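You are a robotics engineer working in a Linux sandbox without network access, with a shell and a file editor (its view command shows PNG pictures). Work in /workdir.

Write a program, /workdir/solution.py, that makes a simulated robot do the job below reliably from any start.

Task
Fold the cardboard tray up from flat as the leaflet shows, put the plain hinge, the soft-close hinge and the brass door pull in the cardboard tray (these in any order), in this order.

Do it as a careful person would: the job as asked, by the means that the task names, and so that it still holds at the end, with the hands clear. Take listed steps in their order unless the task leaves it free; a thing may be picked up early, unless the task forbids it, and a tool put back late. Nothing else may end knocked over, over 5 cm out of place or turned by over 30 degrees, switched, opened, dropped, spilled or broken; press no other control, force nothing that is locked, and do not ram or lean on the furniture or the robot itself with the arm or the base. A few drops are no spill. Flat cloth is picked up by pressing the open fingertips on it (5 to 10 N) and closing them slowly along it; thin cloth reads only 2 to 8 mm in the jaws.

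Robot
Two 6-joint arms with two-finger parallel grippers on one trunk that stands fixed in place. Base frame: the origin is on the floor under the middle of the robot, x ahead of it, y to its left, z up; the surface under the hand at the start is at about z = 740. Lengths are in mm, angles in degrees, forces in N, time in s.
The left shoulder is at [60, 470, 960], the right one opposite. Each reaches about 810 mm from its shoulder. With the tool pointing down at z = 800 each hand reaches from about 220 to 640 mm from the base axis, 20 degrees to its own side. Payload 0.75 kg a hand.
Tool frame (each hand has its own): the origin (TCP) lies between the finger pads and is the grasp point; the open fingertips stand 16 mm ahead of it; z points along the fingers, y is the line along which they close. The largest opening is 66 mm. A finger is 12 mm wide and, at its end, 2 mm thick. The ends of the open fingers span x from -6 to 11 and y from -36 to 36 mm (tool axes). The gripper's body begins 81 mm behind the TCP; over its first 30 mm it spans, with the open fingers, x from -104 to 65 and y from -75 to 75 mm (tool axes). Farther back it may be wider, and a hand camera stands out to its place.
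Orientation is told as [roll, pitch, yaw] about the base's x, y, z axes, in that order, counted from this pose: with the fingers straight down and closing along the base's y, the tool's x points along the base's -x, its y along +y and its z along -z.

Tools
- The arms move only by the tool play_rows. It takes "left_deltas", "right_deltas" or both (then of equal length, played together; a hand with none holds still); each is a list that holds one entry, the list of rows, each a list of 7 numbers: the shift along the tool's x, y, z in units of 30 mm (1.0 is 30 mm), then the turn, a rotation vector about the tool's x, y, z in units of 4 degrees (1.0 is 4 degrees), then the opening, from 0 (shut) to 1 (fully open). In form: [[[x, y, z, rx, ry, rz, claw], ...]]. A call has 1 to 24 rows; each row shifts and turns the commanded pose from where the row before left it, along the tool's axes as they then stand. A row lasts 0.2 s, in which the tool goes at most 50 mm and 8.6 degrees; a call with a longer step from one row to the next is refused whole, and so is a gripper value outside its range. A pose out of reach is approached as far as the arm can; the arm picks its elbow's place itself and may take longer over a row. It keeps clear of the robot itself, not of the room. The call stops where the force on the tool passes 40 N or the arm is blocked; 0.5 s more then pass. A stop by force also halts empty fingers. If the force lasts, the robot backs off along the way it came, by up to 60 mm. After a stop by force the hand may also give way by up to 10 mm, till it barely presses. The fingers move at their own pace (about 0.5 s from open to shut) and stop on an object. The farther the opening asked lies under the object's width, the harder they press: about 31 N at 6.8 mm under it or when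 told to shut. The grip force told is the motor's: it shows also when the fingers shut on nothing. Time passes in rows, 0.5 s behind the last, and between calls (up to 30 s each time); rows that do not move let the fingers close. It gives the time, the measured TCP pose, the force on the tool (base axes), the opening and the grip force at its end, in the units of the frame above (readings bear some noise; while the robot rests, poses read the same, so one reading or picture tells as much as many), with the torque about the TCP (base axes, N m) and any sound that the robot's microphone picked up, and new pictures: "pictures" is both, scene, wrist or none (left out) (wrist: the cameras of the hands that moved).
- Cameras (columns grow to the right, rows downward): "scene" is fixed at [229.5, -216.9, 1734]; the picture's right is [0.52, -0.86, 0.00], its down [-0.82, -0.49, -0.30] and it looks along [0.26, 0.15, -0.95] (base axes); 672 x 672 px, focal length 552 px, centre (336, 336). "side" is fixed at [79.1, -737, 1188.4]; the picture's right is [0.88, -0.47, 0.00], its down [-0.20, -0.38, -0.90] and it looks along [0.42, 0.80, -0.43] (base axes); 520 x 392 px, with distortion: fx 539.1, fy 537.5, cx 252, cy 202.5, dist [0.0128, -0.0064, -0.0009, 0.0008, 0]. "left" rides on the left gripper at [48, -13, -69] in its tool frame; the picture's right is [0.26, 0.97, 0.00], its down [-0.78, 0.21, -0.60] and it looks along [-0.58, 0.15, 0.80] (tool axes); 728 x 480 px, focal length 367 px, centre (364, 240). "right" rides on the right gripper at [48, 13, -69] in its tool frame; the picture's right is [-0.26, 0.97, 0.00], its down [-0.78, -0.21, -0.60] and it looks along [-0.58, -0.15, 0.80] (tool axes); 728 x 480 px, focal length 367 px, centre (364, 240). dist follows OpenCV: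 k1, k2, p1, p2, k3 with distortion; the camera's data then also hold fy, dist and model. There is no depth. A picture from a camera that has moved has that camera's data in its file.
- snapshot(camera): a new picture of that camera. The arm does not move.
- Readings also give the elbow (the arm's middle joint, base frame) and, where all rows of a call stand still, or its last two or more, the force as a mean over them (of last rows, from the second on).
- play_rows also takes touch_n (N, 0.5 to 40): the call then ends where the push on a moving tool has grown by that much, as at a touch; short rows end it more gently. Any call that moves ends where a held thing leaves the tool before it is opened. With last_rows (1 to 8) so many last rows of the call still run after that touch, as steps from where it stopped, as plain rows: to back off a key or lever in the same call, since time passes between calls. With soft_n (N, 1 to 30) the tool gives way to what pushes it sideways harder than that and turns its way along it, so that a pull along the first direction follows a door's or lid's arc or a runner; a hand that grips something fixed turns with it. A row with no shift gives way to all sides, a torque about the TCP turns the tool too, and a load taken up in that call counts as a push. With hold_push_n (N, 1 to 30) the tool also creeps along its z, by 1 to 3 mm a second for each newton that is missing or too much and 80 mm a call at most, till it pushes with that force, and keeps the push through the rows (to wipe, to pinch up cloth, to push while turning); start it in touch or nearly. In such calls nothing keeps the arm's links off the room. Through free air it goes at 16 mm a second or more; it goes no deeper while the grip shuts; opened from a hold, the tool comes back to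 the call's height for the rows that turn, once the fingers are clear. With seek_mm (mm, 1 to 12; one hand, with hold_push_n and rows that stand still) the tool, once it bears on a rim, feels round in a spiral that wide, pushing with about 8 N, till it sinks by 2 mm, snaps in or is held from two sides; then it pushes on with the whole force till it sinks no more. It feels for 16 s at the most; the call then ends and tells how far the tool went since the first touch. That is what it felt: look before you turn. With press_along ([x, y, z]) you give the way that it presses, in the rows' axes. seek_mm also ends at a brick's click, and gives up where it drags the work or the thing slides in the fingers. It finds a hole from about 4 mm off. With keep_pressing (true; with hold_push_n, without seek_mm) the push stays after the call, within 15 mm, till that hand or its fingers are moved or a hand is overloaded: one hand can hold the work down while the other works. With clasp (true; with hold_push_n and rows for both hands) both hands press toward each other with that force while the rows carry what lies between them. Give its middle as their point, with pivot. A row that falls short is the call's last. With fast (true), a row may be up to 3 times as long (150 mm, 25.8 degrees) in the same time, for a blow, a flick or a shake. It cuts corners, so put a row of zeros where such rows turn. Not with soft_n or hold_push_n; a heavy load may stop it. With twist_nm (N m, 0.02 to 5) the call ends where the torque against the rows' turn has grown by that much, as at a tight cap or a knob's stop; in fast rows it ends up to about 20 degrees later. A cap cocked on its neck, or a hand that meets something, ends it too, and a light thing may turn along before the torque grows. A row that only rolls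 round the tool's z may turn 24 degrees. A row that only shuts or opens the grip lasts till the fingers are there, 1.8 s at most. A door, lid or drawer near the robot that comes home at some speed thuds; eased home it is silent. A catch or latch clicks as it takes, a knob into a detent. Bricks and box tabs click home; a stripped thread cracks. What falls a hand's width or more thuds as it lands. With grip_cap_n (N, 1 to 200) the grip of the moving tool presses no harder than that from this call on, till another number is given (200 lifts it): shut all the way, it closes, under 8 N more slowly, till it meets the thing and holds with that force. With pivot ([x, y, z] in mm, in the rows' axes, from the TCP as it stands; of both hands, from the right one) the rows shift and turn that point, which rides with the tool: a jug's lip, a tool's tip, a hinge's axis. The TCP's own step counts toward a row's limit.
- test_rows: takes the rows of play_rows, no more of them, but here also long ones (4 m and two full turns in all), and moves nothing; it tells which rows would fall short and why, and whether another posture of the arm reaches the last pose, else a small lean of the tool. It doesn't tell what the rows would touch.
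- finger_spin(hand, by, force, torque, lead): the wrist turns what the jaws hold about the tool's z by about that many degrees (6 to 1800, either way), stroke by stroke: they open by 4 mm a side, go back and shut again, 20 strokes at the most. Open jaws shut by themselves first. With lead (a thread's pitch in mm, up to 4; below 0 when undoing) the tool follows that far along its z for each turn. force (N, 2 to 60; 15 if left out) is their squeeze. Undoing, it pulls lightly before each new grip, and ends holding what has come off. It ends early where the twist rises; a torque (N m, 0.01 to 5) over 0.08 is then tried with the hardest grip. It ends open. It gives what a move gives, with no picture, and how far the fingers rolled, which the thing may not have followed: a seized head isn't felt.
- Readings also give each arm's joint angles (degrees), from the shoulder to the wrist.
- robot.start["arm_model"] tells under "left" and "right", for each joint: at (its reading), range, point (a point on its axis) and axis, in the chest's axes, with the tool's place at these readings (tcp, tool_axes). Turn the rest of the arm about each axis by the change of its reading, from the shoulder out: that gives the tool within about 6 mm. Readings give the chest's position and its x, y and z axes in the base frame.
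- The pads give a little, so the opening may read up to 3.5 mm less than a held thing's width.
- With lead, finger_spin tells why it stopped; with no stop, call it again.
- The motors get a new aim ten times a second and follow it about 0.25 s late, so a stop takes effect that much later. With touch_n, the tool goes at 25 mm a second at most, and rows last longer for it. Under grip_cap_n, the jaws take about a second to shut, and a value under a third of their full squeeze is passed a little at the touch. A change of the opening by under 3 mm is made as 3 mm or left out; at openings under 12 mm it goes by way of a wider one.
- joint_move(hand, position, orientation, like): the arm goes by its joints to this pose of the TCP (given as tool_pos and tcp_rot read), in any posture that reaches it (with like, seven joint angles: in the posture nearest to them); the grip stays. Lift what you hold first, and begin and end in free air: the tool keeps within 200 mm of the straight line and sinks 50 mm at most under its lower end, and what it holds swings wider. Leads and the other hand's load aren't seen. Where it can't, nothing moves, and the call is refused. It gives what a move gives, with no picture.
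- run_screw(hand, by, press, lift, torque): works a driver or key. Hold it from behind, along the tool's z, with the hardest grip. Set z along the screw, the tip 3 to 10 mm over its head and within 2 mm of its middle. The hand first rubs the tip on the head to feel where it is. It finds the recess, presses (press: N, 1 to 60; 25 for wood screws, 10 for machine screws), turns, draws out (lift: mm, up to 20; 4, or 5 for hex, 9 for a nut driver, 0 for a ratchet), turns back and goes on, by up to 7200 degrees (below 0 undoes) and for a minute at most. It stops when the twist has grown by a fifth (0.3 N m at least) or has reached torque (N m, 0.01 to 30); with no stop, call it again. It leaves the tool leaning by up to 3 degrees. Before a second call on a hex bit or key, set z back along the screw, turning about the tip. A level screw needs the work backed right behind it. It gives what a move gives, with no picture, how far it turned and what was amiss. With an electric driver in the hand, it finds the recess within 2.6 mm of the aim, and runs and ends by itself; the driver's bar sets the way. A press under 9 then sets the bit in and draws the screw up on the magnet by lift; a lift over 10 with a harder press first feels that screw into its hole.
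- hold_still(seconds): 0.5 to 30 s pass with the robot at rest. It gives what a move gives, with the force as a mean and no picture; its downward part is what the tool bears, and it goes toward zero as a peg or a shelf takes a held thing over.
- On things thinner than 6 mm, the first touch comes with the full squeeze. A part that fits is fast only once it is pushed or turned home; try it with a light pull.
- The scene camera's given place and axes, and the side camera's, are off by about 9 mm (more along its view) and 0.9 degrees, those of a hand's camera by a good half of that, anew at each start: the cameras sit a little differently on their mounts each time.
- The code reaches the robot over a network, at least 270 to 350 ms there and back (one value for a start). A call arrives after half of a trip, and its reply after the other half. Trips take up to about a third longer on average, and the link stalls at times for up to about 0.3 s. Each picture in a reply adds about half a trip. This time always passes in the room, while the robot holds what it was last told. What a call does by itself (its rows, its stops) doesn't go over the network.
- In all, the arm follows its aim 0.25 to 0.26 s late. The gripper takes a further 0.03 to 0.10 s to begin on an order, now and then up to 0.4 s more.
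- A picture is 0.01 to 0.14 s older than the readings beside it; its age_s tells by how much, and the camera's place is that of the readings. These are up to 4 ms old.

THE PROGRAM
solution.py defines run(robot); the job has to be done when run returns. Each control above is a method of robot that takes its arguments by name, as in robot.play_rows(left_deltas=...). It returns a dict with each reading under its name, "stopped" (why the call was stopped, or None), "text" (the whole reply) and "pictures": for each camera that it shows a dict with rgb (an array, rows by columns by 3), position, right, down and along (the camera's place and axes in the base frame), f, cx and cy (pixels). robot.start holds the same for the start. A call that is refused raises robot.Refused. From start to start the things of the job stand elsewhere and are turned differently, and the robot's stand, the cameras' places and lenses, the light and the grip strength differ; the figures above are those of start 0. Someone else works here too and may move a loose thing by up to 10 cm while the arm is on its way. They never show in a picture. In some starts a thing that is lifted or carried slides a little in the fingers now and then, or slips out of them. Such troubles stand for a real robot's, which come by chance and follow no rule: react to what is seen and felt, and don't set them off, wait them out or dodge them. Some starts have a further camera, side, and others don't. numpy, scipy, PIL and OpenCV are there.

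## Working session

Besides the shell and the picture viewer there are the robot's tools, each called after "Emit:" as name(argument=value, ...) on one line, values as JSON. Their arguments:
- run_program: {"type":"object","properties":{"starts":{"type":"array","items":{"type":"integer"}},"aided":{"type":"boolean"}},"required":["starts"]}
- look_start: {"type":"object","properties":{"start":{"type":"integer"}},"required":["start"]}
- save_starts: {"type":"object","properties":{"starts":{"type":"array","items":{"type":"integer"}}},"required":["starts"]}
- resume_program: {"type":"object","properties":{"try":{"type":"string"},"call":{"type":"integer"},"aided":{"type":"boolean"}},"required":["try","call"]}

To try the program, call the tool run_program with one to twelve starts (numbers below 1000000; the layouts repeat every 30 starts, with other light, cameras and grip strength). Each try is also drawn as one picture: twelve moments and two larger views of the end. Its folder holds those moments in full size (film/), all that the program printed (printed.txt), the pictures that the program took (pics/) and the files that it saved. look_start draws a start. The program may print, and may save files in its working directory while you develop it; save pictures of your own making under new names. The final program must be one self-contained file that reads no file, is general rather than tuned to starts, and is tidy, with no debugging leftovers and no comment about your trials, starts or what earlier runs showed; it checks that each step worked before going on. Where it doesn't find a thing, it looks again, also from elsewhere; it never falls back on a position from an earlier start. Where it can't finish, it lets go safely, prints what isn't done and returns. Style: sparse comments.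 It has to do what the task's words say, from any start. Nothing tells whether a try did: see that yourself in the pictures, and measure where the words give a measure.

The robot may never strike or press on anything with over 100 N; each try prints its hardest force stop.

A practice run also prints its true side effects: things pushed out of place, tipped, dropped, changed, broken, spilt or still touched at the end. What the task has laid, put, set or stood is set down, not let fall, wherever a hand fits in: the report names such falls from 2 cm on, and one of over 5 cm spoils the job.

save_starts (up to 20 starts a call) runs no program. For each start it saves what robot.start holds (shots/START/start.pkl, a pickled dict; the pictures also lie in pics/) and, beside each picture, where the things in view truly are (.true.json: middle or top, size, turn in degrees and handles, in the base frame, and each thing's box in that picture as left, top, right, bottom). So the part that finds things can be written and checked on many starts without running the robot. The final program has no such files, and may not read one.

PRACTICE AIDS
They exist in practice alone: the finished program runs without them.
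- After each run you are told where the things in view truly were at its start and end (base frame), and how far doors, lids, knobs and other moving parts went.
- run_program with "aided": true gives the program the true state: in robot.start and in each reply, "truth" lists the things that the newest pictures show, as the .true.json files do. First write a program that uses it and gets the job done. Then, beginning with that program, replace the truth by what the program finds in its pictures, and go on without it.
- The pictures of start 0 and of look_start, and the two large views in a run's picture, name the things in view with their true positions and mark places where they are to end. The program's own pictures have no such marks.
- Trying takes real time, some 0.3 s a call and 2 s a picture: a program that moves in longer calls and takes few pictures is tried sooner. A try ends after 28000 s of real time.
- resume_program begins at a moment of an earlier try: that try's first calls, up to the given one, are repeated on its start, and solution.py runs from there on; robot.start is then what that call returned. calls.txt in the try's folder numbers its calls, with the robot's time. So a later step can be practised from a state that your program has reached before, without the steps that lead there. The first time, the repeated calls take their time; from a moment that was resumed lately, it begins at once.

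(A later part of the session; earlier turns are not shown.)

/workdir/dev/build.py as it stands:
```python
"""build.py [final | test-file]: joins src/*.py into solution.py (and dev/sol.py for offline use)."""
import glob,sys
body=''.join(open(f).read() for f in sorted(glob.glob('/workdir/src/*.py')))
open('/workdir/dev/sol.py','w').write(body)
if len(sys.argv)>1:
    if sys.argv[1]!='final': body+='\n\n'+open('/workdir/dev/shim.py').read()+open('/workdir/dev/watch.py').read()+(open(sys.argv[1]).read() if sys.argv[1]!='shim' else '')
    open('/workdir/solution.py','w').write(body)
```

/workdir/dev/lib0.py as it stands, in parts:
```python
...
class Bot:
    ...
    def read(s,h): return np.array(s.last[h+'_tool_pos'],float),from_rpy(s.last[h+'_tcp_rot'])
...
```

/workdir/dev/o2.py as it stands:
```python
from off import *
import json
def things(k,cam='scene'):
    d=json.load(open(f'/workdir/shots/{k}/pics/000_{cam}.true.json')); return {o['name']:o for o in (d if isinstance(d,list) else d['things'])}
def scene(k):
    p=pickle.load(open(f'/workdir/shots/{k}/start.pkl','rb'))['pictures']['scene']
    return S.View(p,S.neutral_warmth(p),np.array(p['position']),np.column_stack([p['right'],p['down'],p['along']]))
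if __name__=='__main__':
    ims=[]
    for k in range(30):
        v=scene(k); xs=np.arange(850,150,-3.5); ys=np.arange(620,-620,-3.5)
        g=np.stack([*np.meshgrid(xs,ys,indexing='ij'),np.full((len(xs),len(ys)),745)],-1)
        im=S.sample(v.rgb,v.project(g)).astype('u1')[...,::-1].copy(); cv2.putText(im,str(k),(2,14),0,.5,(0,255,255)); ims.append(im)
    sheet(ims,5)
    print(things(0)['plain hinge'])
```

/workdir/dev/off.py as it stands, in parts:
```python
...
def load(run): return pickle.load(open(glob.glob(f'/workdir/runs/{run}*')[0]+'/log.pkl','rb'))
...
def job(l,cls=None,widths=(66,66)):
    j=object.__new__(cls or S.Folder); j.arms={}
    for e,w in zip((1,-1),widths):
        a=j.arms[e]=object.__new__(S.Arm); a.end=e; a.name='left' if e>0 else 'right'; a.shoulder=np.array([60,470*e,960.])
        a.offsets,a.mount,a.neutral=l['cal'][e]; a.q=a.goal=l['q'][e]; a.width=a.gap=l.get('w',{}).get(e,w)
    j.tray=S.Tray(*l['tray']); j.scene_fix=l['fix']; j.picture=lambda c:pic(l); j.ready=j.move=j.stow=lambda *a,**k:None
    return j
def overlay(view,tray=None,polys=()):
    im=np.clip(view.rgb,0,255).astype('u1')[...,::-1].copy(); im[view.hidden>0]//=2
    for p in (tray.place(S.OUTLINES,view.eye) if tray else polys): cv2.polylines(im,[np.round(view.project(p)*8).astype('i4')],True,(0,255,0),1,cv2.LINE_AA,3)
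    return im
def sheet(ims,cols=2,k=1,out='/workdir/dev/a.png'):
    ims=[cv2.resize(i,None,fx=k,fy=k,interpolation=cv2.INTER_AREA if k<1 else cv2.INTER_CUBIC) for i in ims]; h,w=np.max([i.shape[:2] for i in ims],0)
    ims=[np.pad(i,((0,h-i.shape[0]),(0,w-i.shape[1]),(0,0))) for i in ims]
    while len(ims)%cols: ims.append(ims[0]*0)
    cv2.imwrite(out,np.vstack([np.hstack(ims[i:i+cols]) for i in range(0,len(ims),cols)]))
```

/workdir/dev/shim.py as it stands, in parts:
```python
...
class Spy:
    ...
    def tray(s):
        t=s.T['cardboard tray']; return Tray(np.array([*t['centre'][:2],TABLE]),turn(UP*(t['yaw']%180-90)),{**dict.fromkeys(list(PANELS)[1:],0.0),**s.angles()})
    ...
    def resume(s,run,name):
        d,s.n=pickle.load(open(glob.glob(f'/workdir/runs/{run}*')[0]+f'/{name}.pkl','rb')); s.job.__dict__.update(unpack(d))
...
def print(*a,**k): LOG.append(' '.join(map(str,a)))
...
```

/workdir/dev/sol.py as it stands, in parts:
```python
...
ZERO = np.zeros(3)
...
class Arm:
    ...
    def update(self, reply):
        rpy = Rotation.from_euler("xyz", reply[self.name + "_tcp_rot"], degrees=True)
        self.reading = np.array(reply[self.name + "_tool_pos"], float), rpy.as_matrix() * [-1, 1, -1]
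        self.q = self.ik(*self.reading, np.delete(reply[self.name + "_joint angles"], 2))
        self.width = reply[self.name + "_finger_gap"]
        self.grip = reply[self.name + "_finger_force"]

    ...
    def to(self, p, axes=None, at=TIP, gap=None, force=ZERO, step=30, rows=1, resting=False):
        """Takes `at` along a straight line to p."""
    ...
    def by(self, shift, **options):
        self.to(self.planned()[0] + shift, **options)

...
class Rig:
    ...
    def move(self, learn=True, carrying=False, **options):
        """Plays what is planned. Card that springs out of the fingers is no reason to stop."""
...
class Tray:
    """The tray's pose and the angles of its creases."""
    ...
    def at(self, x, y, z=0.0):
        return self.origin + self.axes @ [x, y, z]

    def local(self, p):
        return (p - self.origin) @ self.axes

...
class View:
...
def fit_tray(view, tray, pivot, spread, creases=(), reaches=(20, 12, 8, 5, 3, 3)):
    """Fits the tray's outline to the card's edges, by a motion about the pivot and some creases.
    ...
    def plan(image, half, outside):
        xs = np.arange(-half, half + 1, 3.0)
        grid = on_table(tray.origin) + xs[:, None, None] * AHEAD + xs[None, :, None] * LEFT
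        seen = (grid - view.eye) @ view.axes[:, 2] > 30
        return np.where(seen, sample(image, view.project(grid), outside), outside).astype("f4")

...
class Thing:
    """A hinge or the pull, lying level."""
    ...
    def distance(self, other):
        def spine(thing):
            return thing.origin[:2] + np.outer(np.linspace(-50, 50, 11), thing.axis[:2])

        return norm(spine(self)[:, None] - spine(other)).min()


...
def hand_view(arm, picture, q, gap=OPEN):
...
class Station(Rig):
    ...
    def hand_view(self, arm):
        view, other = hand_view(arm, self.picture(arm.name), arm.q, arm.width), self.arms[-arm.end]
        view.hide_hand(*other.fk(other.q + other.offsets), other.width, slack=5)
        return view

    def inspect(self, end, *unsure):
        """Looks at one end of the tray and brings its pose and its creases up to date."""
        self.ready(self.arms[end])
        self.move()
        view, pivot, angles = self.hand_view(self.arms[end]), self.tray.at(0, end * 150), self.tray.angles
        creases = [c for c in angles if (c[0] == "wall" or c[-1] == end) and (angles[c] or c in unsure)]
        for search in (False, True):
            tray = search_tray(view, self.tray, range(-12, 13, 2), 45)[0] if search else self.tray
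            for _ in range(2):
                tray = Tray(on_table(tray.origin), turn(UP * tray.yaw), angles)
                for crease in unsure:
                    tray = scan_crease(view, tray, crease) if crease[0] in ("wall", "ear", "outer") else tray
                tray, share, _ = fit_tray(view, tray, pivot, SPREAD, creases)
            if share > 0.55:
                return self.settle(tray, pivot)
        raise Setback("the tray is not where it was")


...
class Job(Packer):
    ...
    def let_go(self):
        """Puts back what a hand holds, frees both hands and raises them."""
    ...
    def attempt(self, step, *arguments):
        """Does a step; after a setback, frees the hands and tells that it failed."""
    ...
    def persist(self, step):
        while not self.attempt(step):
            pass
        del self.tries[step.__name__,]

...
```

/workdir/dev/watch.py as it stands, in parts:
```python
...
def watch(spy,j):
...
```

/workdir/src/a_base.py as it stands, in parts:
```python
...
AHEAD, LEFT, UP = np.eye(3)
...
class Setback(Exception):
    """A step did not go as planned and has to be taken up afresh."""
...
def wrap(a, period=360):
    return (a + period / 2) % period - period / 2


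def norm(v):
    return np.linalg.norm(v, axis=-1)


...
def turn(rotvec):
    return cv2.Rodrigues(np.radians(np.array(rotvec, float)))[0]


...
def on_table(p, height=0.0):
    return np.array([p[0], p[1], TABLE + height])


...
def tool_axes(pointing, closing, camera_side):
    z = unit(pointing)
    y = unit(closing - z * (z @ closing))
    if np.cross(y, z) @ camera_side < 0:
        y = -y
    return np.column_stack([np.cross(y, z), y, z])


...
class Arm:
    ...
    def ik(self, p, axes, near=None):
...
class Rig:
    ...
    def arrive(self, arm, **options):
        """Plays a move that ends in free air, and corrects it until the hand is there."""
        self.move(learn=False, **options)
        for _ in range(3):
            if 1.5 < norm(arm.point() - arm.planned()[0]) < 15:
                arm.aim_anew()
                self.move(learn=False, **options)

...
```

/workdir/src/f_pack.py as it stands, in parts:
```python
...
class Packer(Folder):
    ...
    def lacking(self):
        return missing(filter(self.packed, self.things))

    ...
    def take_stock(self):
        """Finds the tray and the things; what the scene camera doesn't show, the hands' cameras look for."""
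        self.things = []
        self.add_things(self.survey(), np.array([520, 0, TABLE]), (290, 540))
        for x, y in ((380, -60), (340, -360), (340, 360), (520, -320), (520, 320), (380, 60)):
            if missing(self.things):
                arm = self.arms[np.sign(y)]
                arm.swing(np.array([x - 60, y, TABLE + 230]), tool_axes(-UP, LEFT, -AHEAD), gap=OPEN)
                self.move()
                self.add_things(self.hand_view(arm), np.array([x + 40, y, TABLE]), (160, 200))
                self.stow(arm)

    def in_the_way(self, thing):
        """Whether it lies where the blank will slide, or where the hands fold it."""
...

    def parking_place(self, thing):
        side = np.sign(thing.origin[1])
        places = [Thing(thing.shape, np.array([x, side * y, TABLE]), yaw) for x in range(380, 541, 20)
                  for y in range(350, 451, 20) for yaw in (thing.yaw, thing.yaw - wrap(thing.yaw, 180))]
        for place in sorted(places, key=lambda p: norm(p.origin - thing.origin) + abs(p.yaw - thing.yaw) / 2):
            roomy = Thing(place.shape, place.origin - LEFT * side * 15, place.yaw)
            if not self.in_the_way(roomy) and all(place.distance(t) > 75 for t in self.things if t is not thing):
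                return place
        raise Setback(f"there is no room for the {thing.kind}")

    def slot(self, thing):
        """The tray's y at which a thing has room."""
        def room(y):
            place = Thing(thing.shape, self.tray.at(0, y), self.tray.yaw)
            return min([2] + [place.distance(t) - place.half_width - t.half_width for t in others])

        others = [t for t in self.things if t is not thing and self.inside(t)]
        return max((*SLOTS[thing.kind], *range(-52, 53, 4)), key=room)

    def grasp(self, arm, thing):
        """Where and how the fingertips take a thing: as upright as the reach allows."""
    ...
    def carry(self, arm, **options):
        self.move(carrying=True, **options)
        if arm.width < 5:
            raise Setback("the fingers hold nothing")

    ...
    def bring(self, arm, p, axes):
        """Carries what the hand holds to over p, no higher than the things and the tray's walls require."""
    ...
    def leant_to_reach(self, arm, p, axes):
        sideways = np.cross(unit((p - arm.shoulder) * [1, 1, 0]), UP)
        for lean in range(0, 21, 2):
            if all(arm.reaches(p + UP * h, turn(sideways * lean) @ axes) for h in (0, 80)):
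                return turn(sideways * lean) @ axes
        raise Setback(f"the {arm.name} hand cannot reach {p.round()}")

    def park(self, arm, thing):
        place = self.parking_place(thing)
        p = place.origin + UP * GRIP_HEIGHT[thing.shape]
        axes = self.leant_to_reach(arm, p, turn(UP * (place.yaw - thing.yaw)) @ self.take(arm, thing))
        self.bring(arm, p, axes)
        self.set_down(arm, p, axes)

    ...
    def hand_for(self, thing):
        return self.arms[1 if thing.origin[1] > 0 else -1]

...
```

Emit:
run_program(starts=[5,17,11,20], aided=true)

```text
start 5: the program ran to its end; ended at 1006 s after 375 calls; force stops 0; side effects: none; picture: runs/059_start5/film.png
truly, at the start (base frame, mm): cardboard tray middle [465.0, 70.0, 741.0], turned -110.0 degrees; plain hinge middle [408.0, -274.0, 750.0], turned -69.0 degrees; cardboard tray inside top [469.0, 69.0, 742.0], turned -110.0 degrees; soft-close hinge middle [527.0, -347.0, 754.0], turned 103.0 degrees; brass door pull middle [671.0, 287.0, 754.0], turned -3.0 degrees; cardboard tray right inner wall middle [400.0, -106.0, 741.0], turned to 0.0 degrees (shut 90.0, open 0.0); cardboard tray right wall top middle [409.0, -80.0, 741.0], turned to 0.0 degrees (shut 90.0, open 0.0); cardboard tray right outer wall middle [419.0, -54.0, 741.0], turned to 0.0 degrees (shut 90.0, open 0.0); cardboard tray right back ear middle [508.0, -90.0, 741.0], turned to 0.0 degrees (shut 90.0, open 0.0); cardboard tray right front ear middle [328.0, -24.0, 741.0], turned to 0.0 degrees (shut 90.0, open 0.0); cardboard tray front wall middle [374.0, 104.0, 741.0], turned to 0.0 degrees (shut 90.0, open 0.0); cardboard tray left front ear middle [422.0, 230.0, 741.0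], turned to 0.0 degrees (shut 90.0, open 0.0); cardboard tray left outer wall middle [510.0, 194.0, 741.0], turned to 0.0 degrees (shut 90.0, open 0.0); cardboard tray left wall top middle [520.0, 220.0, 741.0], turned to 0.0 degrees (shut 90.0, open 0.0); cardboard tray left inner wall middle [530.0, 247.0, 741.0], turned to 0.0 degrees (shut 90.0, open 0.0); cardboard tray back wall middle [556.0, 36.0, 741.0], turned to -0.0 degrees (shut 90.0, open 0.0)
truly, at the end (base frame, mm): cardboard tray middle [398.0, 6.0, 741.0], turned -101.0 degrees; plain hinge middle [386.0, -43.0, 752.0], turned -10.0 degrees; cardboard tray inside top [402.0, 5.0, 742.0], turned -101.0 degrees; soft-close hinge middle [410.0, 56.0, 756.0], turned 169.0 degrees; brass door pull middle [403.0, 6.0, 756.0], turned -11.0 degrees
truly, parts that move: cardboard tray right inner wall turns from 90 (shut) to 0 (open) degrees: 0 at the start, 0 to 137.6 on the way, 93 at the end; cardboard tray right wall top turns from 90 (shut) to 0 (open) degrees: 0 at the start, -0.1 to 87.6 on the way, 86.2 at the end; cardboard tray right outer wall turns from 90 (shut) to 0 (open) degrees: 0 at the start, -0.1 to 90.5 on the way, 89.5 at the end; cardboard tray right back ear turns from 90 (shut) to 0 (open) degrees: 0 at the start, -17.2 to 156.5 on the way, 89.6 at the end; cardboard tray right front ear turns from 90 (shut) to 0 (open) degrees: 0 at the start, -23.6 to 157.6 on the way, 89.6 at the end; cardboard tray front wall turns from 90 (shut) to 0 (open) degrees: 0 at the start, 0 to 147.5 on the way, 89.2 at the end; cardboard tray left front ear turns from 90 (shut) to 0 (open) degrees: 0 at the start, -24.4 to 157.2 on the way, 89.6 at the end; cardboard tray left outer wall turns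 from 90 (shut) to 0 (open) degrees: 0 at the start, -0.1 to 90.5 on the way, 89.5 at the end
DONE 375

start 17: the program ran to its end; ended at 1017 s after 385 calls; force stops 0; side effects: none; picture: runs/059_start17/film.png
truly, at the start (base frame, mm): cardboard tray middle [415.0, 132.0, 741.0], turned -122.0 degrees; plain hinge middle [258.0, -238.0, 750.0], turned -175.0 degrees; cardboard tray inside top [418.0, 130.0, 742.0], turned -122.0 degrees; soft-close hinge middle [502.0, -236.0, 754.0], turned -107.0 degrees; brass door pull middle [259.0, 342.0, 754.0], turned 136.0 degrees; cardboard tray left front ear middle [405.0, 297.0, 741.0], turned to 0.0 degrees (shut 90.0, open 0.0); cardboard tray front wall middle [332.0, 184.0, 741.0], turned to 0.0 degrees (shut 90.0, open 0.0); cardboard tray left outer wall middle [485.0, 244.0, 741.0], turned to 0.0 degrees (shut 90.0, open 0.0); cardboard tray left wall top middle [500.0, 268.0, 741.0], turned to 0.0 degrees (shut 90.0, open 0.0); cardboard tray left inner wall middle [514.0, 292.0, 741.0], turned to 0.0 degrees (shut 90.0, open 0.0); cardboard tray left back ear middle [567.0, 196.0, 741.0], turned to 0.0 degrees (shut 90.0, open 0.0); cardboard tray right inner wall middle [315.0, -27.0, 741.0], turned to 0.0 degrees (shut 90.0, open 0.0); cardboard tray right wall top middle [330.0, -4.0, 741.0], turned to 0.0 degrees (shut 90.0, open 0.0); cardboard tray back wall middle [497.0, 81.0, 741.0], turned to 0.0 degrees (shut 90.0, open 0.0); cardboard tray right back ear middle [424.0, -33.0, 741.0], turned to 0.0 degrees (shut 90.0, open 0.0); cardboard tray right outer wall middle [345.0, 20.0, 741.0], turned to 0.0 degrees (shut 90.0, open 0.0)
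truly, at the end (base frame, mm): cardboard tray middle [415.0, 8.0, 741.0], turned -102.0 degrees; plain hinge middle [427.0, 55.0, 752.0], turned 169.0 degrees; cardboard tray inside top [419.0, 7.0, 742.0], turned -102.0 degrees; soft-close hinge middle [403.0, -42.0, 756.0], turned 167.0 degrees; brass door pull middle [418.0, 6.0, 756.0], turned 167.0 degrees
truly, parts that move: cardboard tray left front ear turns from 90 (shut) to 0 (open) degrees: 0 at the start, -22 to 155.5 on the way, 89.6 at the end; cardboard tray front wall turns from 90 (shut) to 0 (open) degrees: 0 at the start, 0 to 146.6 on the way, 89.3 at the end; cardboard tray left outer wall turns from 90 (shut) to 0 (open) degrees: 0 at the start, -0.1 to 90.5 on the way, 89.5 at the end; cardboard tray left wall top turns from 90 (shut) to 0 (open) degrees: 0 at the start, -0.1 to 89.4 on the way, 87.7 at the end; cardboard tray left inner wall turns from 90 (shut) to 0 (open) degrees: 0 at the start, 0 to 138 on the way, 91.5 at the end; cardboard tray left back ear turns from 90 (shut) to 0 (open) degrees: 0 at the start, -8.5 to 155.8 on the way, 89.6 at the end; cardboard tray right inner wall turns from 90 (shut) to 0 (open) degrees: 0 at the start, 0 to 141.4 on the way, 91.5 at the end; cardboard tray right wall top turns from 90 (shut) to 0 (open) degrees: 0 at the start, -0.1 to 89.1 on the way, 87.7 at the end
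pack: the fingers hold nothing
DONE 385

start 11: the program ran to its end; ended at 380 s after 141 calls; force stops 0; side effects: none; picture: runs/059_start11/film.png
truly, at the start (base frame, mm): cardboard tray middle [435.0, 85.0, 741.0], turned 57.0 degrees; plain hinge middle [460.0, -278.0, 750.0], turned -52.0 degrees; cardboard tray inside top [432.0, 87.0, 742.0], turned 57.0 degrees; soft-close hinge middle [572.0, -342.0, 754.0], turned 76.0 degrees; brass door pull middle [294.0, 345.0, 754.0], turned 63.0 degrees; cardboard tray back wall middle [353.0, 138.0, 741.0], turned to 0.0 degrees (shut 90.0, open 0.0); cardboard tray right back ear middle [428.0, 250.0, 741.0], turned to 0.0 degrees (shut 90.0, open 0.0); cardboard tray right outer wall middle [506.0, 196.0, 741.0], turned to 0.0 degrees (shut 90.0, open 0.0); cardboard tray left inner wall middle [333.0, -73.0, 741.0], turned to 0.0 degrees (shut 90.0, open 0.0); cardboard tray left wall top middle [348.0, -50.0, 741.0], turned to 0.0 degrees (shut 90.0, open 0.0); cardboard tray right wall top middle [522.0, 220.0, 741.0], turned to 0.0 degrees (shut 90.0, open 0.0); cardboard tray left back ear middle [282.0, 23.0, 741.0], turned to 0.0 degrees (shut 90.0, open 0.0); cardboard tray front wall middle [517.0, 33.0, 741.0], turned to 0.0 degrees (shut 90.0, open 0.0); cardboard tray left outer wall middle [364.0, -26.0, 741.0], turned to 0.0 degrees (shut 90.0, open 0.0); cardboard tray right inner wall middle [537.0, 243.0, 741.0], turned to 0.0 degrees (shut 90.0, open 0.0); cardboard tray left front ear middle [442.0, -80.0, 741.0], turned to 0.0 degrees (shut 90.0, open 0.0)
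truly, at the end (base frame, mm): cardboard tray middle [435.0, 85.0, 741.0], turned 57.0 degrees; plain hinge middle [456.0, -390.0, 750.0], turned -52.0 degrees; cardboard tray inside top [432.0, 87.0, 742.0], turned 57.0 degrees; soft-close hinge middle [572.0, -342.0, 754.0], turned 76.0 degrees; brass door pull middle [386.0, 391.0, 754.0], turned 63.0 degrees; cardboard tray left front ear middle [442.0, -80.0, 741.0], turned to 0.0 degrees (shut 90.0, open 0.0); cardboard tray left inner wall middle [333.0, -73.0, 741.0], turned to 0.0 degrees (shut 90.0, open 0.0); cardboard tray left wall top middle [348.0, -50.0, 741.0], turned to 0.0 degrees (shut 90.0, open 0.0); cardboard tray right back ear middle [428.0, 250.0, 741.0], turned to 0.0 degrees (shut 90.0, open 0.0); cardboard tray left outer wall middle [364.0, -26.0, 741.0], turned to 0.0 degrees (shut 90.0, open 0.0); cardboard tray front wall middle [517.0, 33.0, 741.0], turned to 0.0 degrees (shut 90.0, open 0.0); leaflet middle [796.0, -5.0, 873.0], turned -89.0 degrees
truly, parts that move: cardboard tray back wall turns from 90 (shut) to 0 (open) degrees: 0 at the start, 0 to 0 on the way, 0 at the end; cardboard tray right back ear turns from 90 (shut) to 0 (open) degrees: 0 at the start, 0 to 0 on the way, 0 at the end; cardboard tray right outer wall turns from 90 (shut) to 0 (open) degrees: 0 at the start, 0 to 0 on the way, 0 at the end; cardboard tray left inner wall turns from 90 (shut) to 0 (open) degrees: 0 at the start, 0 to 0 on the way, 0 at the end; cardboard tray left wall top turns from 90 (shut) to 0 (open) degrees: 0 at the start, 0 to 0 on the way, 0 at the end; cardboard tray right wall top turns from 90 (shut) to 0 (open) degrees: 0 at the start, 0 to 0 on the way, 0 at the end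; cardboard tray left back ear turns from 90 (shut) to 0 (open) degrees: 0 at the start, 0 to 0 on the way, 0 at the end; cardboard tray front wall turns from 90 (shut) to 0 (open) degrees: 0 at the start, 0 to 0 on the way, 0 at the end
make_room: there is no room for the hinge
make_room: there is no room for the hinge
make_room: there is no room for the hinge
make_room: there is no room for the hinge
make_room: there is no room for the hinge
make_room: there is no room for the hinge
make_room: there is no room for the hinge
make_room: there is no room for the hinge
make_room: there is no room for the hinge
make_room: there is no room for the hinge
make_room: there is no room for the hinge
make_room: there is no room for the hinge
GIVEUP make_room does not succeed

start 20: the program ran to its end; ended at 985 s after 375 calls; force stops 0; side effects: none; picture: runs/059_start20/film.png
truly, at the start (base frame, mm): cardboard tray middle [414.0, 4.0, 741.0], turned -128.0 degrees; plain hinge middle [403.0, -423.0, 750.0], turned -154.0 degrees; cardboard tray inside top [417.0, 2.0, 742.0], turned -128.0 degrees; soft-close hinge middle [494.0, -300.0, 754.0], turned -158.0 degrees; brass door pull middle [345.0, 301.0, 754.0], turned 3.0 degrees; cardboard tray right back ear middle [405.0, -161.0, 741.0], turned to 0.0 degrees (shut 90.0, open 0.0); cardboard tray front wall middle [338.0, 65.0, 741.0], turned to 0.0 degrees (shut 90.0, open 0.0); cardboard tray right inner wall middle [297.0, -143.0, 741.0], turned to 0.0 degrees (shut 90.0, open 0.0); cardboard tray right wall top middle [314.0, -121.0, 741.0], turned to 0.0 degrees (shut 90.0, open 0.0); cardboard tray right front ear middle [255.0, -42.0, 741.0], turned to 0.0 degrees (shut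 90.0, open 0.0); cardboard tray right outer wall middle [332.0, -99.0, 741.0], turned to 0.0 degrees (shut 90.0, open 0.0); cardboard tray left front ear middle [423.0, 170.0, 741.0], turned to 0.0 degrees (shut 90.0, open 0.0); cardboard tray left outer wall middle [496.0, 108.0, 741.0], turned to 0.0 degrees (shut 90.0, open 0.0); cardboard tray back wall middle [490.0, -56.0, 741.0], turned to 0.0 degrees (shut 90.0, open 0.0); cardboard tray left wall top middle [513.0, 130.0, 741.0], turned to 0.0 degrees (shut 90.0, open 0.0); cardboard tray left inner wall middle [530.0, 152.0, 741.0], turned to 0.0 degrees (shut 90.0, open 0.0)
truly, at the end (base frame, mm): cardboard tray middle [400.0, 6.0, 741.0], turned -104.0 degrees; plain hinge middle [390.0, -43.0, 752.0], turned 165.0 degrees; cardboard tray inside top [404.0, 5.0, 742.0], turned -104.0 degrees; soft-close hinge middle [410.0, 56.0, 756.0], turned 166.0 degrees; brass door pull middle [401.0, 6.0, 756.0], turned -13.0 degrees
truly, parts that move: cardboard tray right back ear turns from 90 (shut) to 0 (open) degrees: 0 at the start, -13.9 to 155.4 on the way, 89.6 at the end; cardboard tray front wall turns from 90 (shut) to 0 (open) degrees: 0 at the start, 0 to 146.1 on the way, 89.2 at the end; cardboard tray right inner wall turns from 90 (shut) to 0 (open) degrees: 0 at the start, 0 to 138 on the way, 92.4 at the end; cardboard tray right wall top turns from 90 (shut) to 0 (open) degrees: 0 at the start, -0.1 to 88.2 on the way, 86.8 at the end; cardboard tray right front ear turns from 90 (shut) to 0 (open) degrees: 0 at the start, -19.7 to 157.5 on the way, 89.6 at the end; cardboard tray right outer wall turns from 90 (shut) to 0 (open) degrees: 0 at the start, -0.1 to 90.6 on the way, 89.5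 at the end; cardboard tray left front ear turns from 90 (shut) to 0 (open) degrees: 0 at the start, -20.7 to 157.4 on the way, 89.6 at the end; cardboard tray left outer wall turns from 90 (shut) to 0 (open) degrees: 0 at the start, -0.1 to 90.5 on the way, 89.5 at the end
make_room: stopped in row 5 (left hand): the held thing left the tool
DONE 375
```

```bash
cd /workdir; for k in 17 20; do echo == $k; grep -v "^look\|^locate\|STOP.*row [0-9]* (.*left the tool; the commanded pose is now the measured o" runs/059_start$k/log.txt | cut -c1-150; done; grep "held\|take\|seen" runs/059_start5/log.txt | cut -c1-100;  grep -v "^look\|^locate" runs/059_start11/log.txt | head -14 | cut -c1-150
```

```text
== 17
== m41 calibrate() True
  stock 43 h(254,-234,-176)e(-4,4,-1)z10 h(500,-228,-106)e(-2,8,1)z14 p(248,344,136)e(-11,2,0)z14
  seen 45 0.58 h(256,-234,-178)e(-2,4,-3)z10
  take 50 [-2.8 -0.3  7.9] w 16.2 33.0 lean 12
  held 51 plain [-0.7 -6.6 -2.4] tilt 0 w 16.2
  stock 59 h(500,-228,-106)e(-2,8,1)z14 h(380,-372,-176)e(-1,4,1)z10 p(248,344,136)e(-11,2,0)z14
  seen 61 0.79 h(502,-226,-106)e(0,10,1)z14
  take 67 [0.6 0.7 8.6] w 18.0 32.8 lean 0
  held 68 soft- [11.5 -1.1  1.4] tilt 5 w 18.0
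  stock 76 h(380,-372,-176)e(-1,4,1)z10 h(518,-396,-106)e(2,6,1)z14 p(248,344,136)e(-11,2,0)z14
  seen 78 0.83 p(248,346,138)e(-11,4,2)z14
  take 81 [ 0.9 -0.4 10.7] w 11.6 32.9 lean 20
  held 82 brass [-9.2 -5.4 -7.5] tilt 6 w 11.3
  stock 88 p(374,430,-180)e(-13,4,2)z14 h(380,-372,-176)e(-1,4,1)z10 h(518,-396,-106)e(2,6,1)z14
  stock 97 p(374,430,-180)e(-13,4,2)z14 h(380,-372,-176)e(-1,4,1)z10 h(518,-396,-106)e(2,6,1)z14
== m97 make_room() True
== m125 start_wall(-1, 1) True
== m155 start_wall(1, -1) True
== m167 raise_wall(-1, 1) True
== m179 raise_wall(1, -1) True
== m205 fold_ears(1,) True
== m231 fold_ears(-1,) True
  STOP 253 stopped in row 24 (left hand): the held thing left the tool; the commanded pose is now the measured 
  > heard: click, click
== m269 close_end(1,) True
  STOP 298 stopped in row 4 (right hand): the held thing left the tool; the commanded pose is now the measured 
  > heard: click, click
== m306 close_end(-1,) True
  stock 308 p(374,430,-180)e(-13,4,2)z14 h(380,-372,-176)e(-1,4,1)z10 h(518,-396,-106)e(2,6,1)z14
  seen 310 0.88 p(374,430,-180)e(-13,4,2)z14
  take 315 [-1.  -2.5  7.6] w 0.0 25.6 lean 0
pack: the fingers hold nothing
== m316 let_go() True
== m316 pack('pull',) False
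  stock 318 p(288,418,-180)e(-13,3,2)z14 h(518,-396,-106)e(2,6,1)z14 h(380,-372,-176)e(-1,4,1)z10
  seen 320 0.88 p(288,420,-180)e(-13,5,2)z14
  take 325 [-2.4  1.4  9. ] w 11.3 32.7 lean 0
  held 329 brass [-12.   -3.3  -1.4] tilt 0 w 11.3
  stock 338 p(410,14,168)e(-8,8,1)z16 h(518,-396,-106)e(2,6,1)z14 h(380,-372,-176)e(-1,4,1)z10
== m338 pack('pull',) True
  seen 340 0.75 h(518,-392,-106)e(2,10,1)z14
  take 346 [ 1.1 -0.4  9.3] w 18.0 32.9 lean 0
  held 350 soft- [-6.6 -5.5 -5.1] tilt 0 w 18.0
  stock 356 p(412,14,168)e(-6,8,1)z16 h(398,-34,168)e(-5,8,1)z16 h(380,-372,-176)e(-1,4,1)z10
== m356 pack('hinge',) True
  seen 358 0.76 h(382,-370,-178)e(1,6,-1)z10
  take 364 [-1.7  0.   4.1] w 16.2 32.2 lean 0
  held 368 plain [-10.8  -4.6  -7.4] tilt 16 w 16.2
  stock 377 h(420,62,170)e(-7,7,1)z12 p(412,14,168)e(-6,8,1)z16 h(398,-34,168)e(-5,8,1)z16
== m377 pack('hinge',) True
  stock 385 h(420,62,170)e(-7,7,1)z12 p(412,14,168)e(-6,8,1)z16 h(398,-34,168)e(-5,8,1)z16
== m385 regain() True
DONE 385
== 20
== m41 calibrate() True
  stock 43 h(408,-422,-154)e(5,1,0)z10 p(346,300,-178)e(1,-1,-1)z14 h(500,-298,-158)e(6,2,0)z14
  seen 45 0.94 p(346,302,-176)e(1,1,1)z14
  take 49 [-1.4  1.9 10.3] w 11.6 28.0 lean 0
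make_room: stopped in row 5 (left hand): the held thing left the tool
== m51 let_go() True
== m51 make_room() False
  stock 53 p(346,304,4)e(1,0,0)z14 h(408,-422,-154)e(5,1,0)z10 h(500,-298,-158)e(6,2,0)z14
  seen 55 0.94 p(346,306,4)e(1,2,0)z14
  take 61 [-2.   1.4  9.4] w 11.6 27.2 lean 0
  held 62 brass [-1.1 -2.  -3.9] tilt 0 w 11.6
  stock 67 p(380,350,-176)e(0,0,0)z14 h(408,-422,-154)e(5,1,0)z10 h(500,-298,-158)e(6,2,0)z14
  seen 69 0.73 h(500,-296,-158)e(6,4,0)z14
  take 75 [3.3 0.1 6.9] w 16.8 28.3 lean 0
  held 76 soft- [11.8 -0.9 -7.7] tilt 0 w 16.8
  stock 83 p(380,350,-176)e(0,0,0)z14 h(408,-422,-154)e(5,1,0)z10 h(538,-454,-160)e(8,2,0)z14
  stock 91 p(380,350,-176)e(0,0,0)z14 h(408,-422,-154)e(5,1,0)z10 h(538,-454,-160)e(8,2,0)z14
== m91 make_room() True
== m119 start_wall(-1, 1) True
== m149 start_wall(1, -1) True
== m161 raise_wall(-1, 1) True
== m173 raise_wall(1, -1) True
== m199 fold_ears(1,) True
== m225 fold_ears(-1,) True
  STOP 247 stopped in row 24 (left hand): the held thing left the tool; the commanded pose is now the measured 
  > heard: click, click
== m262 close_end(1,) True
  STOP 284 stopped in row 24 (right hand): the held thing left the tool; the commanded pose is now the measured
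  STOP 285 stopped in row 3 (right hand): the held thing left the tool; the commanded pose is now the measured 
  > heard: click, click
== m306 close_end(-1,) True
  stock 308 p(380,350,-176)e(0,0,0)z14 h(408,-422,-154)e(5,1,0)z10 h(538,-454,-160)e(8,2,0)z14
  seen 310 0.88 p(380,352,-176)e(0,2,0)z14
  take 316 [1.7 0.4 8.6] w 11.6 28.0 lean 0
  held 320 brass [ 1.7 -2.2 -6.8] tilt 1 w 11.6
  stock 329 p(404,8,166)e(3,2,-1)z16 h(408,-422,-154)e(5,1,0)z10 h(538,-454,-160)e(8,2,0)z14
== m329 pack('pull',) True
  seen 331 0.78 h(410,-420,-154)e(7,3,0)z10
  take 335 [-2.3 -1.4  4.7] w 16.2 28.5 lean 0
  held 339 plain [ 0.9 -3.1 -6. ] tilt 1 w 16.2
  stock 348 h(394,-40,166)e(4,3,1)z12 p(404,8,166)e(3,2,-1)z16 h(538,-454,-158)e(8,2,2)z14
== m348 pack('hinge',) True
  seen 350 0.77 h(538,-452,-160)e(8,4,0)z14
  take 354 [-0.3  2.7  6.2] w 16.5 28.3 lean 0
  held 358 soft- [ 3.6 -1.8 -9.2] tilt 11 w 16.5
  stock 367 h(394,-40,166)e(4,3,1)z12 h(414,62,164)e(4,6,-2)z16 p(404,8,166)e(3,2,-1)z16
== m367 pack('hinge',) True
  stock 375 h(394,-40,166)e(4,3,1)z12 h(414,62,164)e(4,6,-2)z16 p(404,8,166)e(3,2,-1)z16
== m375 regain() True
DONE 375
  seen 44 0.78 h(410,-274,-70)e(2,0,-1)z10
  take 47 [-0.8  0.3  4.9] w 16.2 31.8 lean 0
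  held 48 plain [-0.2  1.2 -6.2] tilt 0 w 16.1
  seen 55 0.77 h(528,-350,102)e(1,-3,-1)z14
  take 58 [-1.8  0.6  4.8] w 16.6 33.2 lean 0
  held 59 soft- [-2.7  1.6 -9.5] tilt 0 w 16.6
  STOP 231 stopped in row 2 (left hand): the held thing left the tool; the commanded pose is now the
  STOP 281 stopped in row 24 (right hand): the held thing left the tool; the commanded pose is now t
  STOP 282 stopped in row 3 (right hand): the held thing left the tool; the commanded pose is now th
  seen 301 0.87 p(682,280,-2)e(11,-7,1)z14
  take 307 [ 1.2 -1.4 15.6] w 11.3 33.1 lean 18
  held 308 brass [11.2  5.1 -3. ] tilt 0 w 11.3
  seen 316 0.91 p(532,348,178)e(3,-5,0)z14
  take 319 [-1.7  0.2  7.3] w 9.5 32.7 lean 0
  held 323 brass [-2.   3.6 -5.9] tilt 1 w 9.5
  seen 331 0.64 h(400,-392,-70)e(1,-3,-1)z10
  take 334 [-0.  -0.3  6.4] w 16.1 33.3 lean 0
  held 338 plain [ 3.2  3.3 -2. ] tilt 1 w 16.1
  seen 349 0.70 h(520,-388,102)e(2,-1,0)z14
  take 354 [1.1 0.3 9.7] w 18.1 32.6 lean 0
  held 358 soft- [ 1.6  2.9 -2.3] tilt 11 w 18.1
== m41 calibrate() True
  stock 43 p(290,344,64)e(-4,-1,1)z14 h(464,-276,-52)e(4,2,0)z10 h(576,-338,76)e(4,4,0)z14
  seen 46 0.84 p(290,342,64)e(-4,-3,1)z14
  take 50 [-2.6 -0.8 10.6] w 11.2 33.5 lean 7
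  held 51 brass [ 5.3  4.5 -3.5] tilt 2 w 11.2
  stock 57 p(384,394,64)e(-2,3,1)z14 h(464,-276,-52)e(4,2,0)z10 h(576,-338,76)e(4,4,0)z14
  seen 59 0.69 h(464,-276,-50)e(4,2,2)z10
  take 64 [-2.3 -0.4  6.7] w 16.0 33.0 lean 0
  held 65 plain [ 0.6 -4.2 -3.5] tilt 0 w 16.0
  stock 70 p(384,394,64)e(-2,3,1)z14 h(460,-388,-52)e(4,2,0)z10 h(576,-338,76)e(4,4,0)z14
  seen 73 0.80 h(576,-340,76)e(4,2,0)z14
make_room: there is no room for the hinge
== m74 let_go() True
== m74 make_room() False
```

```bash
cd /workdir; python3 - <<'E'
def sub(f,a,b):
    s=open(f).read(); assert s.count(a)==1,(f,a,s.count(a)); open(f,'w').write(s.replace(a,b))
f='src/f_pack.py'
s=open(f).read(); i=s.index('    def parking_place'); k=s.index('    def slot')
s=s[:i]+'''    def parking_place(self, thing):
        def room(place):
            return min([80] + [place.distance(t) for t in self.things if t is not thing])

        def cost(place):
            far = max(0, place.origin[0] - 540)
            return norm(place.origin - thing.origin) + abs(place.yaw - thing.yaw) / 2 + 5 * far - 10 * room(place)

        outward = LEFT * np.sign(thing.origin[1])
        places = [Thing(thing.shape, on_table((x, 0)) + outward * y, thing.yaw - wrap(thing.yaw - yaw, 180))
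                  for x in range(380, 581, 20) for y in range(350, 451, 20) for yaw in (thing.yaw, 0, 90)]
        for place in sorted(places, key=cost):
            if room(place) > 55 and not self.in_the_way(Thing(place.shape, place.origin - outward * 15, place.yaw)):
                return place
        raise Setback(f"there is no room for the {thing.kind}")

'''+s[k:]
open(f,'w').write(s)
sub('src/a_base.py','''        for _ in range(3):
            if 1.5 < norm''','''        for _ in range(2):
            if 2 < norm''')
E
cd dev; python3 build.py; cat > o15.py <<'E'
from o2 import *
l=load('057_start21')[10]; j=job(l,S.Job); rng=np.random.default_rng(0)
for a in j.arms.values(): a.offsets=np.zeros(6)
worst=[];far=[];fails=0;N=0
for rep in range(8):
  for k in range(30):
    T=things(k); t=T['cardboard tray']; j.tray=S.Tray(S.on_table(t['centre']),S.turn(S.UP*(t['yaw']%180-90)))
    j.things=[S.Thing(kind,S.on_table(T[n]['centre'])+np.r_[rng.normal(0,6,2),0],T[n]['yaw']) for n,kind in (('plain hinge','hinge'),('soft-close hinge','hinge'),('brass door pull','pull'))]
    if rep>3:
        i=rng.integers(3); o=j.things[i]; a=rng.uniform(0,360); m=S.Thing(o.shape,o.origin+90*S.turn(S.UP*a)[:,0],o.yaw)
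        if min(m.distance(x) for x in j.things if x is not o)>55 and m.origin[0]>260: j.things[i]=m
    rng.shuffle(j.things)
    for it in range(5):
        h=[t for t in j.things if j.in_the_way(t)]
        if not h: break
        try:
            N+=1; p=j.parking_place(h[0]); arm=j.hand_for(h[0]); ax=j.grasp(arm,h[0])[1]
            ac=np.cross(S.UP,h[0].axis); lv=S.tool_axes(ax[:,2]-ac*(ax[:,2]@ac),ac,ax[:,0]); ax2=j.leant_to_reach(arm,p.origin+S.UP*7,S.turn(S.UP*(p.yaw-h[0].yaw))@lv)
            q=arm.ik(p.origin-ax2@S.TIP,ax2); q0=arm.ik(h[0].origin-ax@S.TIP,ax)
            if abs(q[5])>150 or abs(q[5]-q0[5])>150: print('roll',k,q0,q)
        except S.Setback as e: print(rep,k,e); fails+=1; break
        j.things.remove(h[0]); worst.append(min(p.distance(t) for t in j.things)); far.append(p.origin[0]); j.things.append(p)
print(N,fails,np.sort(worst)[:12],np.sort(far)[-12:])
E
python3 o15.py; cat > o16.py <<'E'
from off import *
import sys
ims=[]
for run in sys.argv[1:]:
  for l in load(run):
    if l['cam']!='scene' and l['w'][1 if l['cam']=='left' else -1]<32 and l['w'][1 if l['cam']=='left' else -1]>6 and l['tray'][2]['outer',-1]>80 and l['tray'][2]['outer',1]>80:
        j=job(l,S.Job); arm=j.arms[1 if l['cam']=='left' else -1]; v=j.hand_view(arm)
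        seen,share,cov=S.fit_tray(v,j.tray,j.tray.origin,[5,5,1.2,.25,.25,2])
        print(run,l['n'],round(share,2),j.tray.local(seen.origin),round(seen.yaw-j.tray.yaw,1),np.sqrt(np.diag(cov)))
        ims.append(overlay(v,seen))
sheet(ims[:6],3,.62)
E
python3 o16.py 059_start17 059_start20 059_start5
```

```text
roll 5 [ 30.1  30.7 109.6   0.   39.7 -80.9] [  19.6   26.1  119.1    0.    34.7 -160.4]
roll 15 [ 48.4  27.3 116.7   0.   36.  -73.6] [  20.8   24.1  123.5    0.    32.5 -159.2]
roll 15 [ 45.9  25.7 120.    5.3  33.7 -80.4] [  20.1   25.2  121.     1.7   36.6 -161.3]
456 0 [57.2 57.6 60.2 63.4 65.2 66.  68.4 70.5 74.3 74.3 74.3 74.3] [540. 540. 540. 540. 540. 540. 560. 560. 560. 580. 580. 580.]
059_start17 329 0.0 [0. 0. 0.] 0.0 [5.  5.  1.2 0.2 0.2 2. ]
059_start17 350 0.0 [0. 0. 0.] 0.0 [5.  5.  1.2 0.2 0.2 2. ]
059_start17 368 0.0 [0. 0. 0.] 0.0 [5.  5.  1.2 0.2 0.2 2. ]
059_start20 320 0.76 [ 0.   0.3 -0.9] 0.0 [4.9 1.2 0.2 0.2 0.2 0.3]
059_start20 339 0.0 [0. 0. 0.] 0.0 [5.  5.  1.2 0.2 0.2 2. ]
059_start20 358 0.0 [0. 0. 0.] 0.0 [5.  5.  1.2 0.2 0.2 2. ]
059_start5 323 1.0 [-2.7 -0.4  1. ] -0.5 [1.2 0.4 0.3 0.2 0.2 0.4]
059_start5 338 0.0 [0. 0. 0.] 0.0 [5.  5.  1.2 0.2 0.2 2. ]
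059_start5 358 0.0 [0. 0. 0.] 0.0 [5.  5.  1.2 0.2 0.2 2. ]
```

View /workdir/dev/a.png

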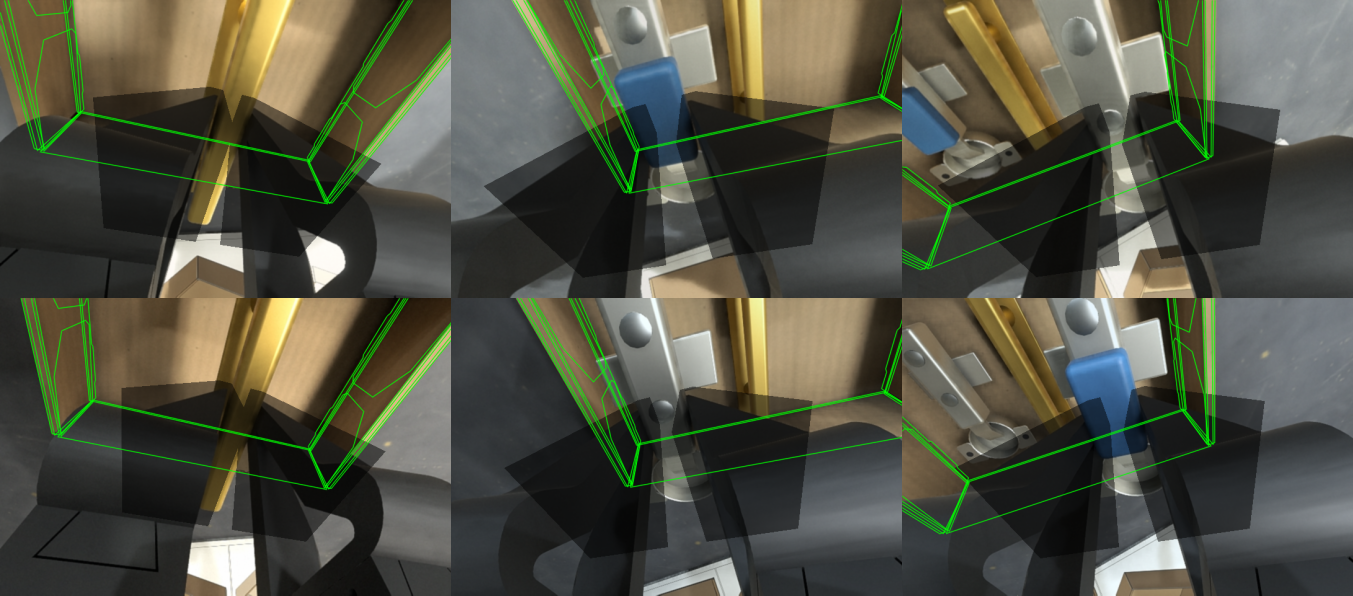

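```bash
cd /workdir; python3 - <<'E'
def sub(f,a,b):
    s=open(f).read(); assert s.count(a)==1,(f,a,s.count(a)); open(f,'w').write(s.replace(a,b))
sub('src/f_pack.py','''        self.hand_view(arm)
        self.set_down''','''        self.set_down''')
E
cd dev; cat > x6.py <<'E'
RUN,MARK='059_start20','m306'
PLAN=[('drop',0,105),None,('drop',10,-30),None,('shift',45,0),None]
def test(spy):
    j=spy.job=Job(spy); watch(spy,j)
    spy.resume(RUN,MARK)
    for a in j.arms.values():
        c=a.command; a.update(spy.start); a.way=[]
    sd=j.set_down; plan=list(PLAN); li=j.lay_in; st={'in':False}
    def lay_in(arm,thing):
        st['in']=True
        try: li(arm,thing)
        finally: st['in']=False
    j.lay_in=lay_in
    def set_down(arm,p,axes):
        d=plan.pop(0) if plan and st['in'] else None
        if d: print('DISTURB',d,spy.n)
        if d and d[0]=='drop':
            arm.to(j.tray.at(d[1],d[2],90)); j.carry(arm); arm.by(ZERO,gap=40,rows=3); arm.by(ZERO,gap=0,rows=4); j.move(); raise Setback('test drop')
        if d:
            p=p+j.tray.axes@[d[1],d[2],0]; j.bring(arm,p,axes)
        sd(arm,p,axes)
    j.set_down=set_down
    try:
        j.persist(j.take_stock)
        while j.lacking():
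            if not j.attempt(j.pack,j.lacking()[0]): j.persist(j.take_stock)
        print('DONE',spy.n)
    except GiveUp as e: print('GIVEUP',e); j.let_go()
E
python3 build.py x6.py
```

```text
(no output)
```

Emit:
resume_program(try="059_start20", call=306, aided=true)

```text
start 20: the program ran to its end; ended at 1100 s after 110 calls; force stops 0; side effects: fittings hinge0 was dropped, not set down; plain hinge was let fall 7 cm into its place; picture: runs/060_start20/film.png
truly, at the start (base frame, mm): cardboard tray middle [414.0, 4.0, 741.0], turned -128.0 degrees; plain hinge middle [403.0, -423.0, 750.0], turned -154.0 degrees; cardboard tray inside top [417.0, 2.0, 742.0], turned -128.0 degrees; soft-close hinge middle [494.0, -300.0, 754.0], turned -158.0 degrees; brass door pull middle [345.0, 301.0, 754.0], turned 3.0 degrees; cardboard tray right back ear middle [405.0, -161.0, 741.0], turned to 0.0 degrees (shut 90.0, open 0.0); cardboard tray front wall middle [338.0, 65.0, 741.0], turned to 0.0 degrees (shut 90.0, open 0.0); cardboard tray right inner wall middle [297.0, -143.0, 741.0], turned to 0.0 degrees (shut 90.0, open 0.0); cardboard tray right wall top middle [314.0, -121.0, 741.0], turned to 0.0 degrees (shut 90.0, open 0.0); cardboard tray right front ear middle [255.0, -42.0, 741.0], turned to 0.0 degrees (shut 90.0, open 0.0); cardboard tray right outer wall middle [332.0, -99.0, 741.0], turned to 0.0 degrees (shut 90.0, open 0.0); cardboard tray left front ear middle [423.0, 170.0, 741.0], turned to 0.0 degrees (shut 90.0, open 0.0); cardboard tray left outer wall middle [496.0, 108.0, 741.0], turned to 0.0 degrees (shut 90.0, open 0.0); cardboard tray back wall middle [490.0, -56.0, 741.0], turned to 0.0 degrees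 (shut 90.0, open 0.0); cardboard tray left wall top middle [513.0, 130.0, 741.0], turned to 0.0 degrees (shut 90.0, open 0.0); cardboard tray left inner wall middle [530.0, 152.0, 741.0], turned to 0.0 degrees (shut 90.0, open 0.0)
truly, at the end (base frame, mm): cardboard tray middle [398.0, 1.0, 741.0], turned -104.0 degrees; plain hinge middle [387.0, -48.0, 752.0], turned 167.0 degrees; cardboard tray inside top [402.0, 0.0, 742.0], turned -104.0 degrees; soft-close hinge middle [406.0, 50.0, 756.0], turned 167.0 degrees; brass door pull middle [392.0, 4.0, 756.0], turned -13.0 degrees
truly, parts that move: cardboard tray right back ear turns from 90 (shut) to 0 (open) degrees: 0 at the start, -13.9 to 155.4 on the way, 89.6 at the end; cardboard tray front wall turns from 90 (shut) to 0 (open) degrees: 0 at the start, 0 to 146.1 on the way, 89.3 at the end; cardboard tray right inner wall turns from 90 (shut) to 0 (open) degrees: 0 at the start, 0 to 138 on the way, 92.4 at the end; cardboard tray right wall top turns from 90 (shut) to 0 (open) degrees: 0 at the start, -0.1 to 88.2 on the way, 86.8 at the end; cardboard tray right front ear turns from 90 (shut) to 0 (open) degrees: 0 at the start, -19.7 to 157.5 on the way, 89.6 at the end; cardboard tray right outer wall turns from 90 (shut) to 0 (open) degrees: 0 at the start, -0.1 to 90.6 on the way, 89.5 at the end; cardboard tray left front ear turns from 90 (shut) to 0 (open) degrees: 0 at the start, -20.7 to 157.4 on the way, 89.6 at the end; cardboard tray left outer wall turns from 90 (shut) to 0 (open) degrees: 0 at the start, -0.1 to 90.5 on the way, 89.5 at the end
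solution.py:1691: RuntimeWarning: invalid value encountered in arccos
  finally: print('  take',spy.n,arm.point()-thing.origin,'w',arm.width,arm.grip,f'lean {np.degrees(np.arccos(-arm.planned()[1][2,2])):.0f}')
DISTURB ('drop', 0, 105) 316
pack: test drop
pack: stopped in row 11 (left hand): the held thing left the tool
DISTURB ('drop', 10, -30) 358
pack: test drop
DISTURB ('shift', 45, 0) 392
pack: the right hand cannot reach [449.  43. 830.]
DONE 416
```

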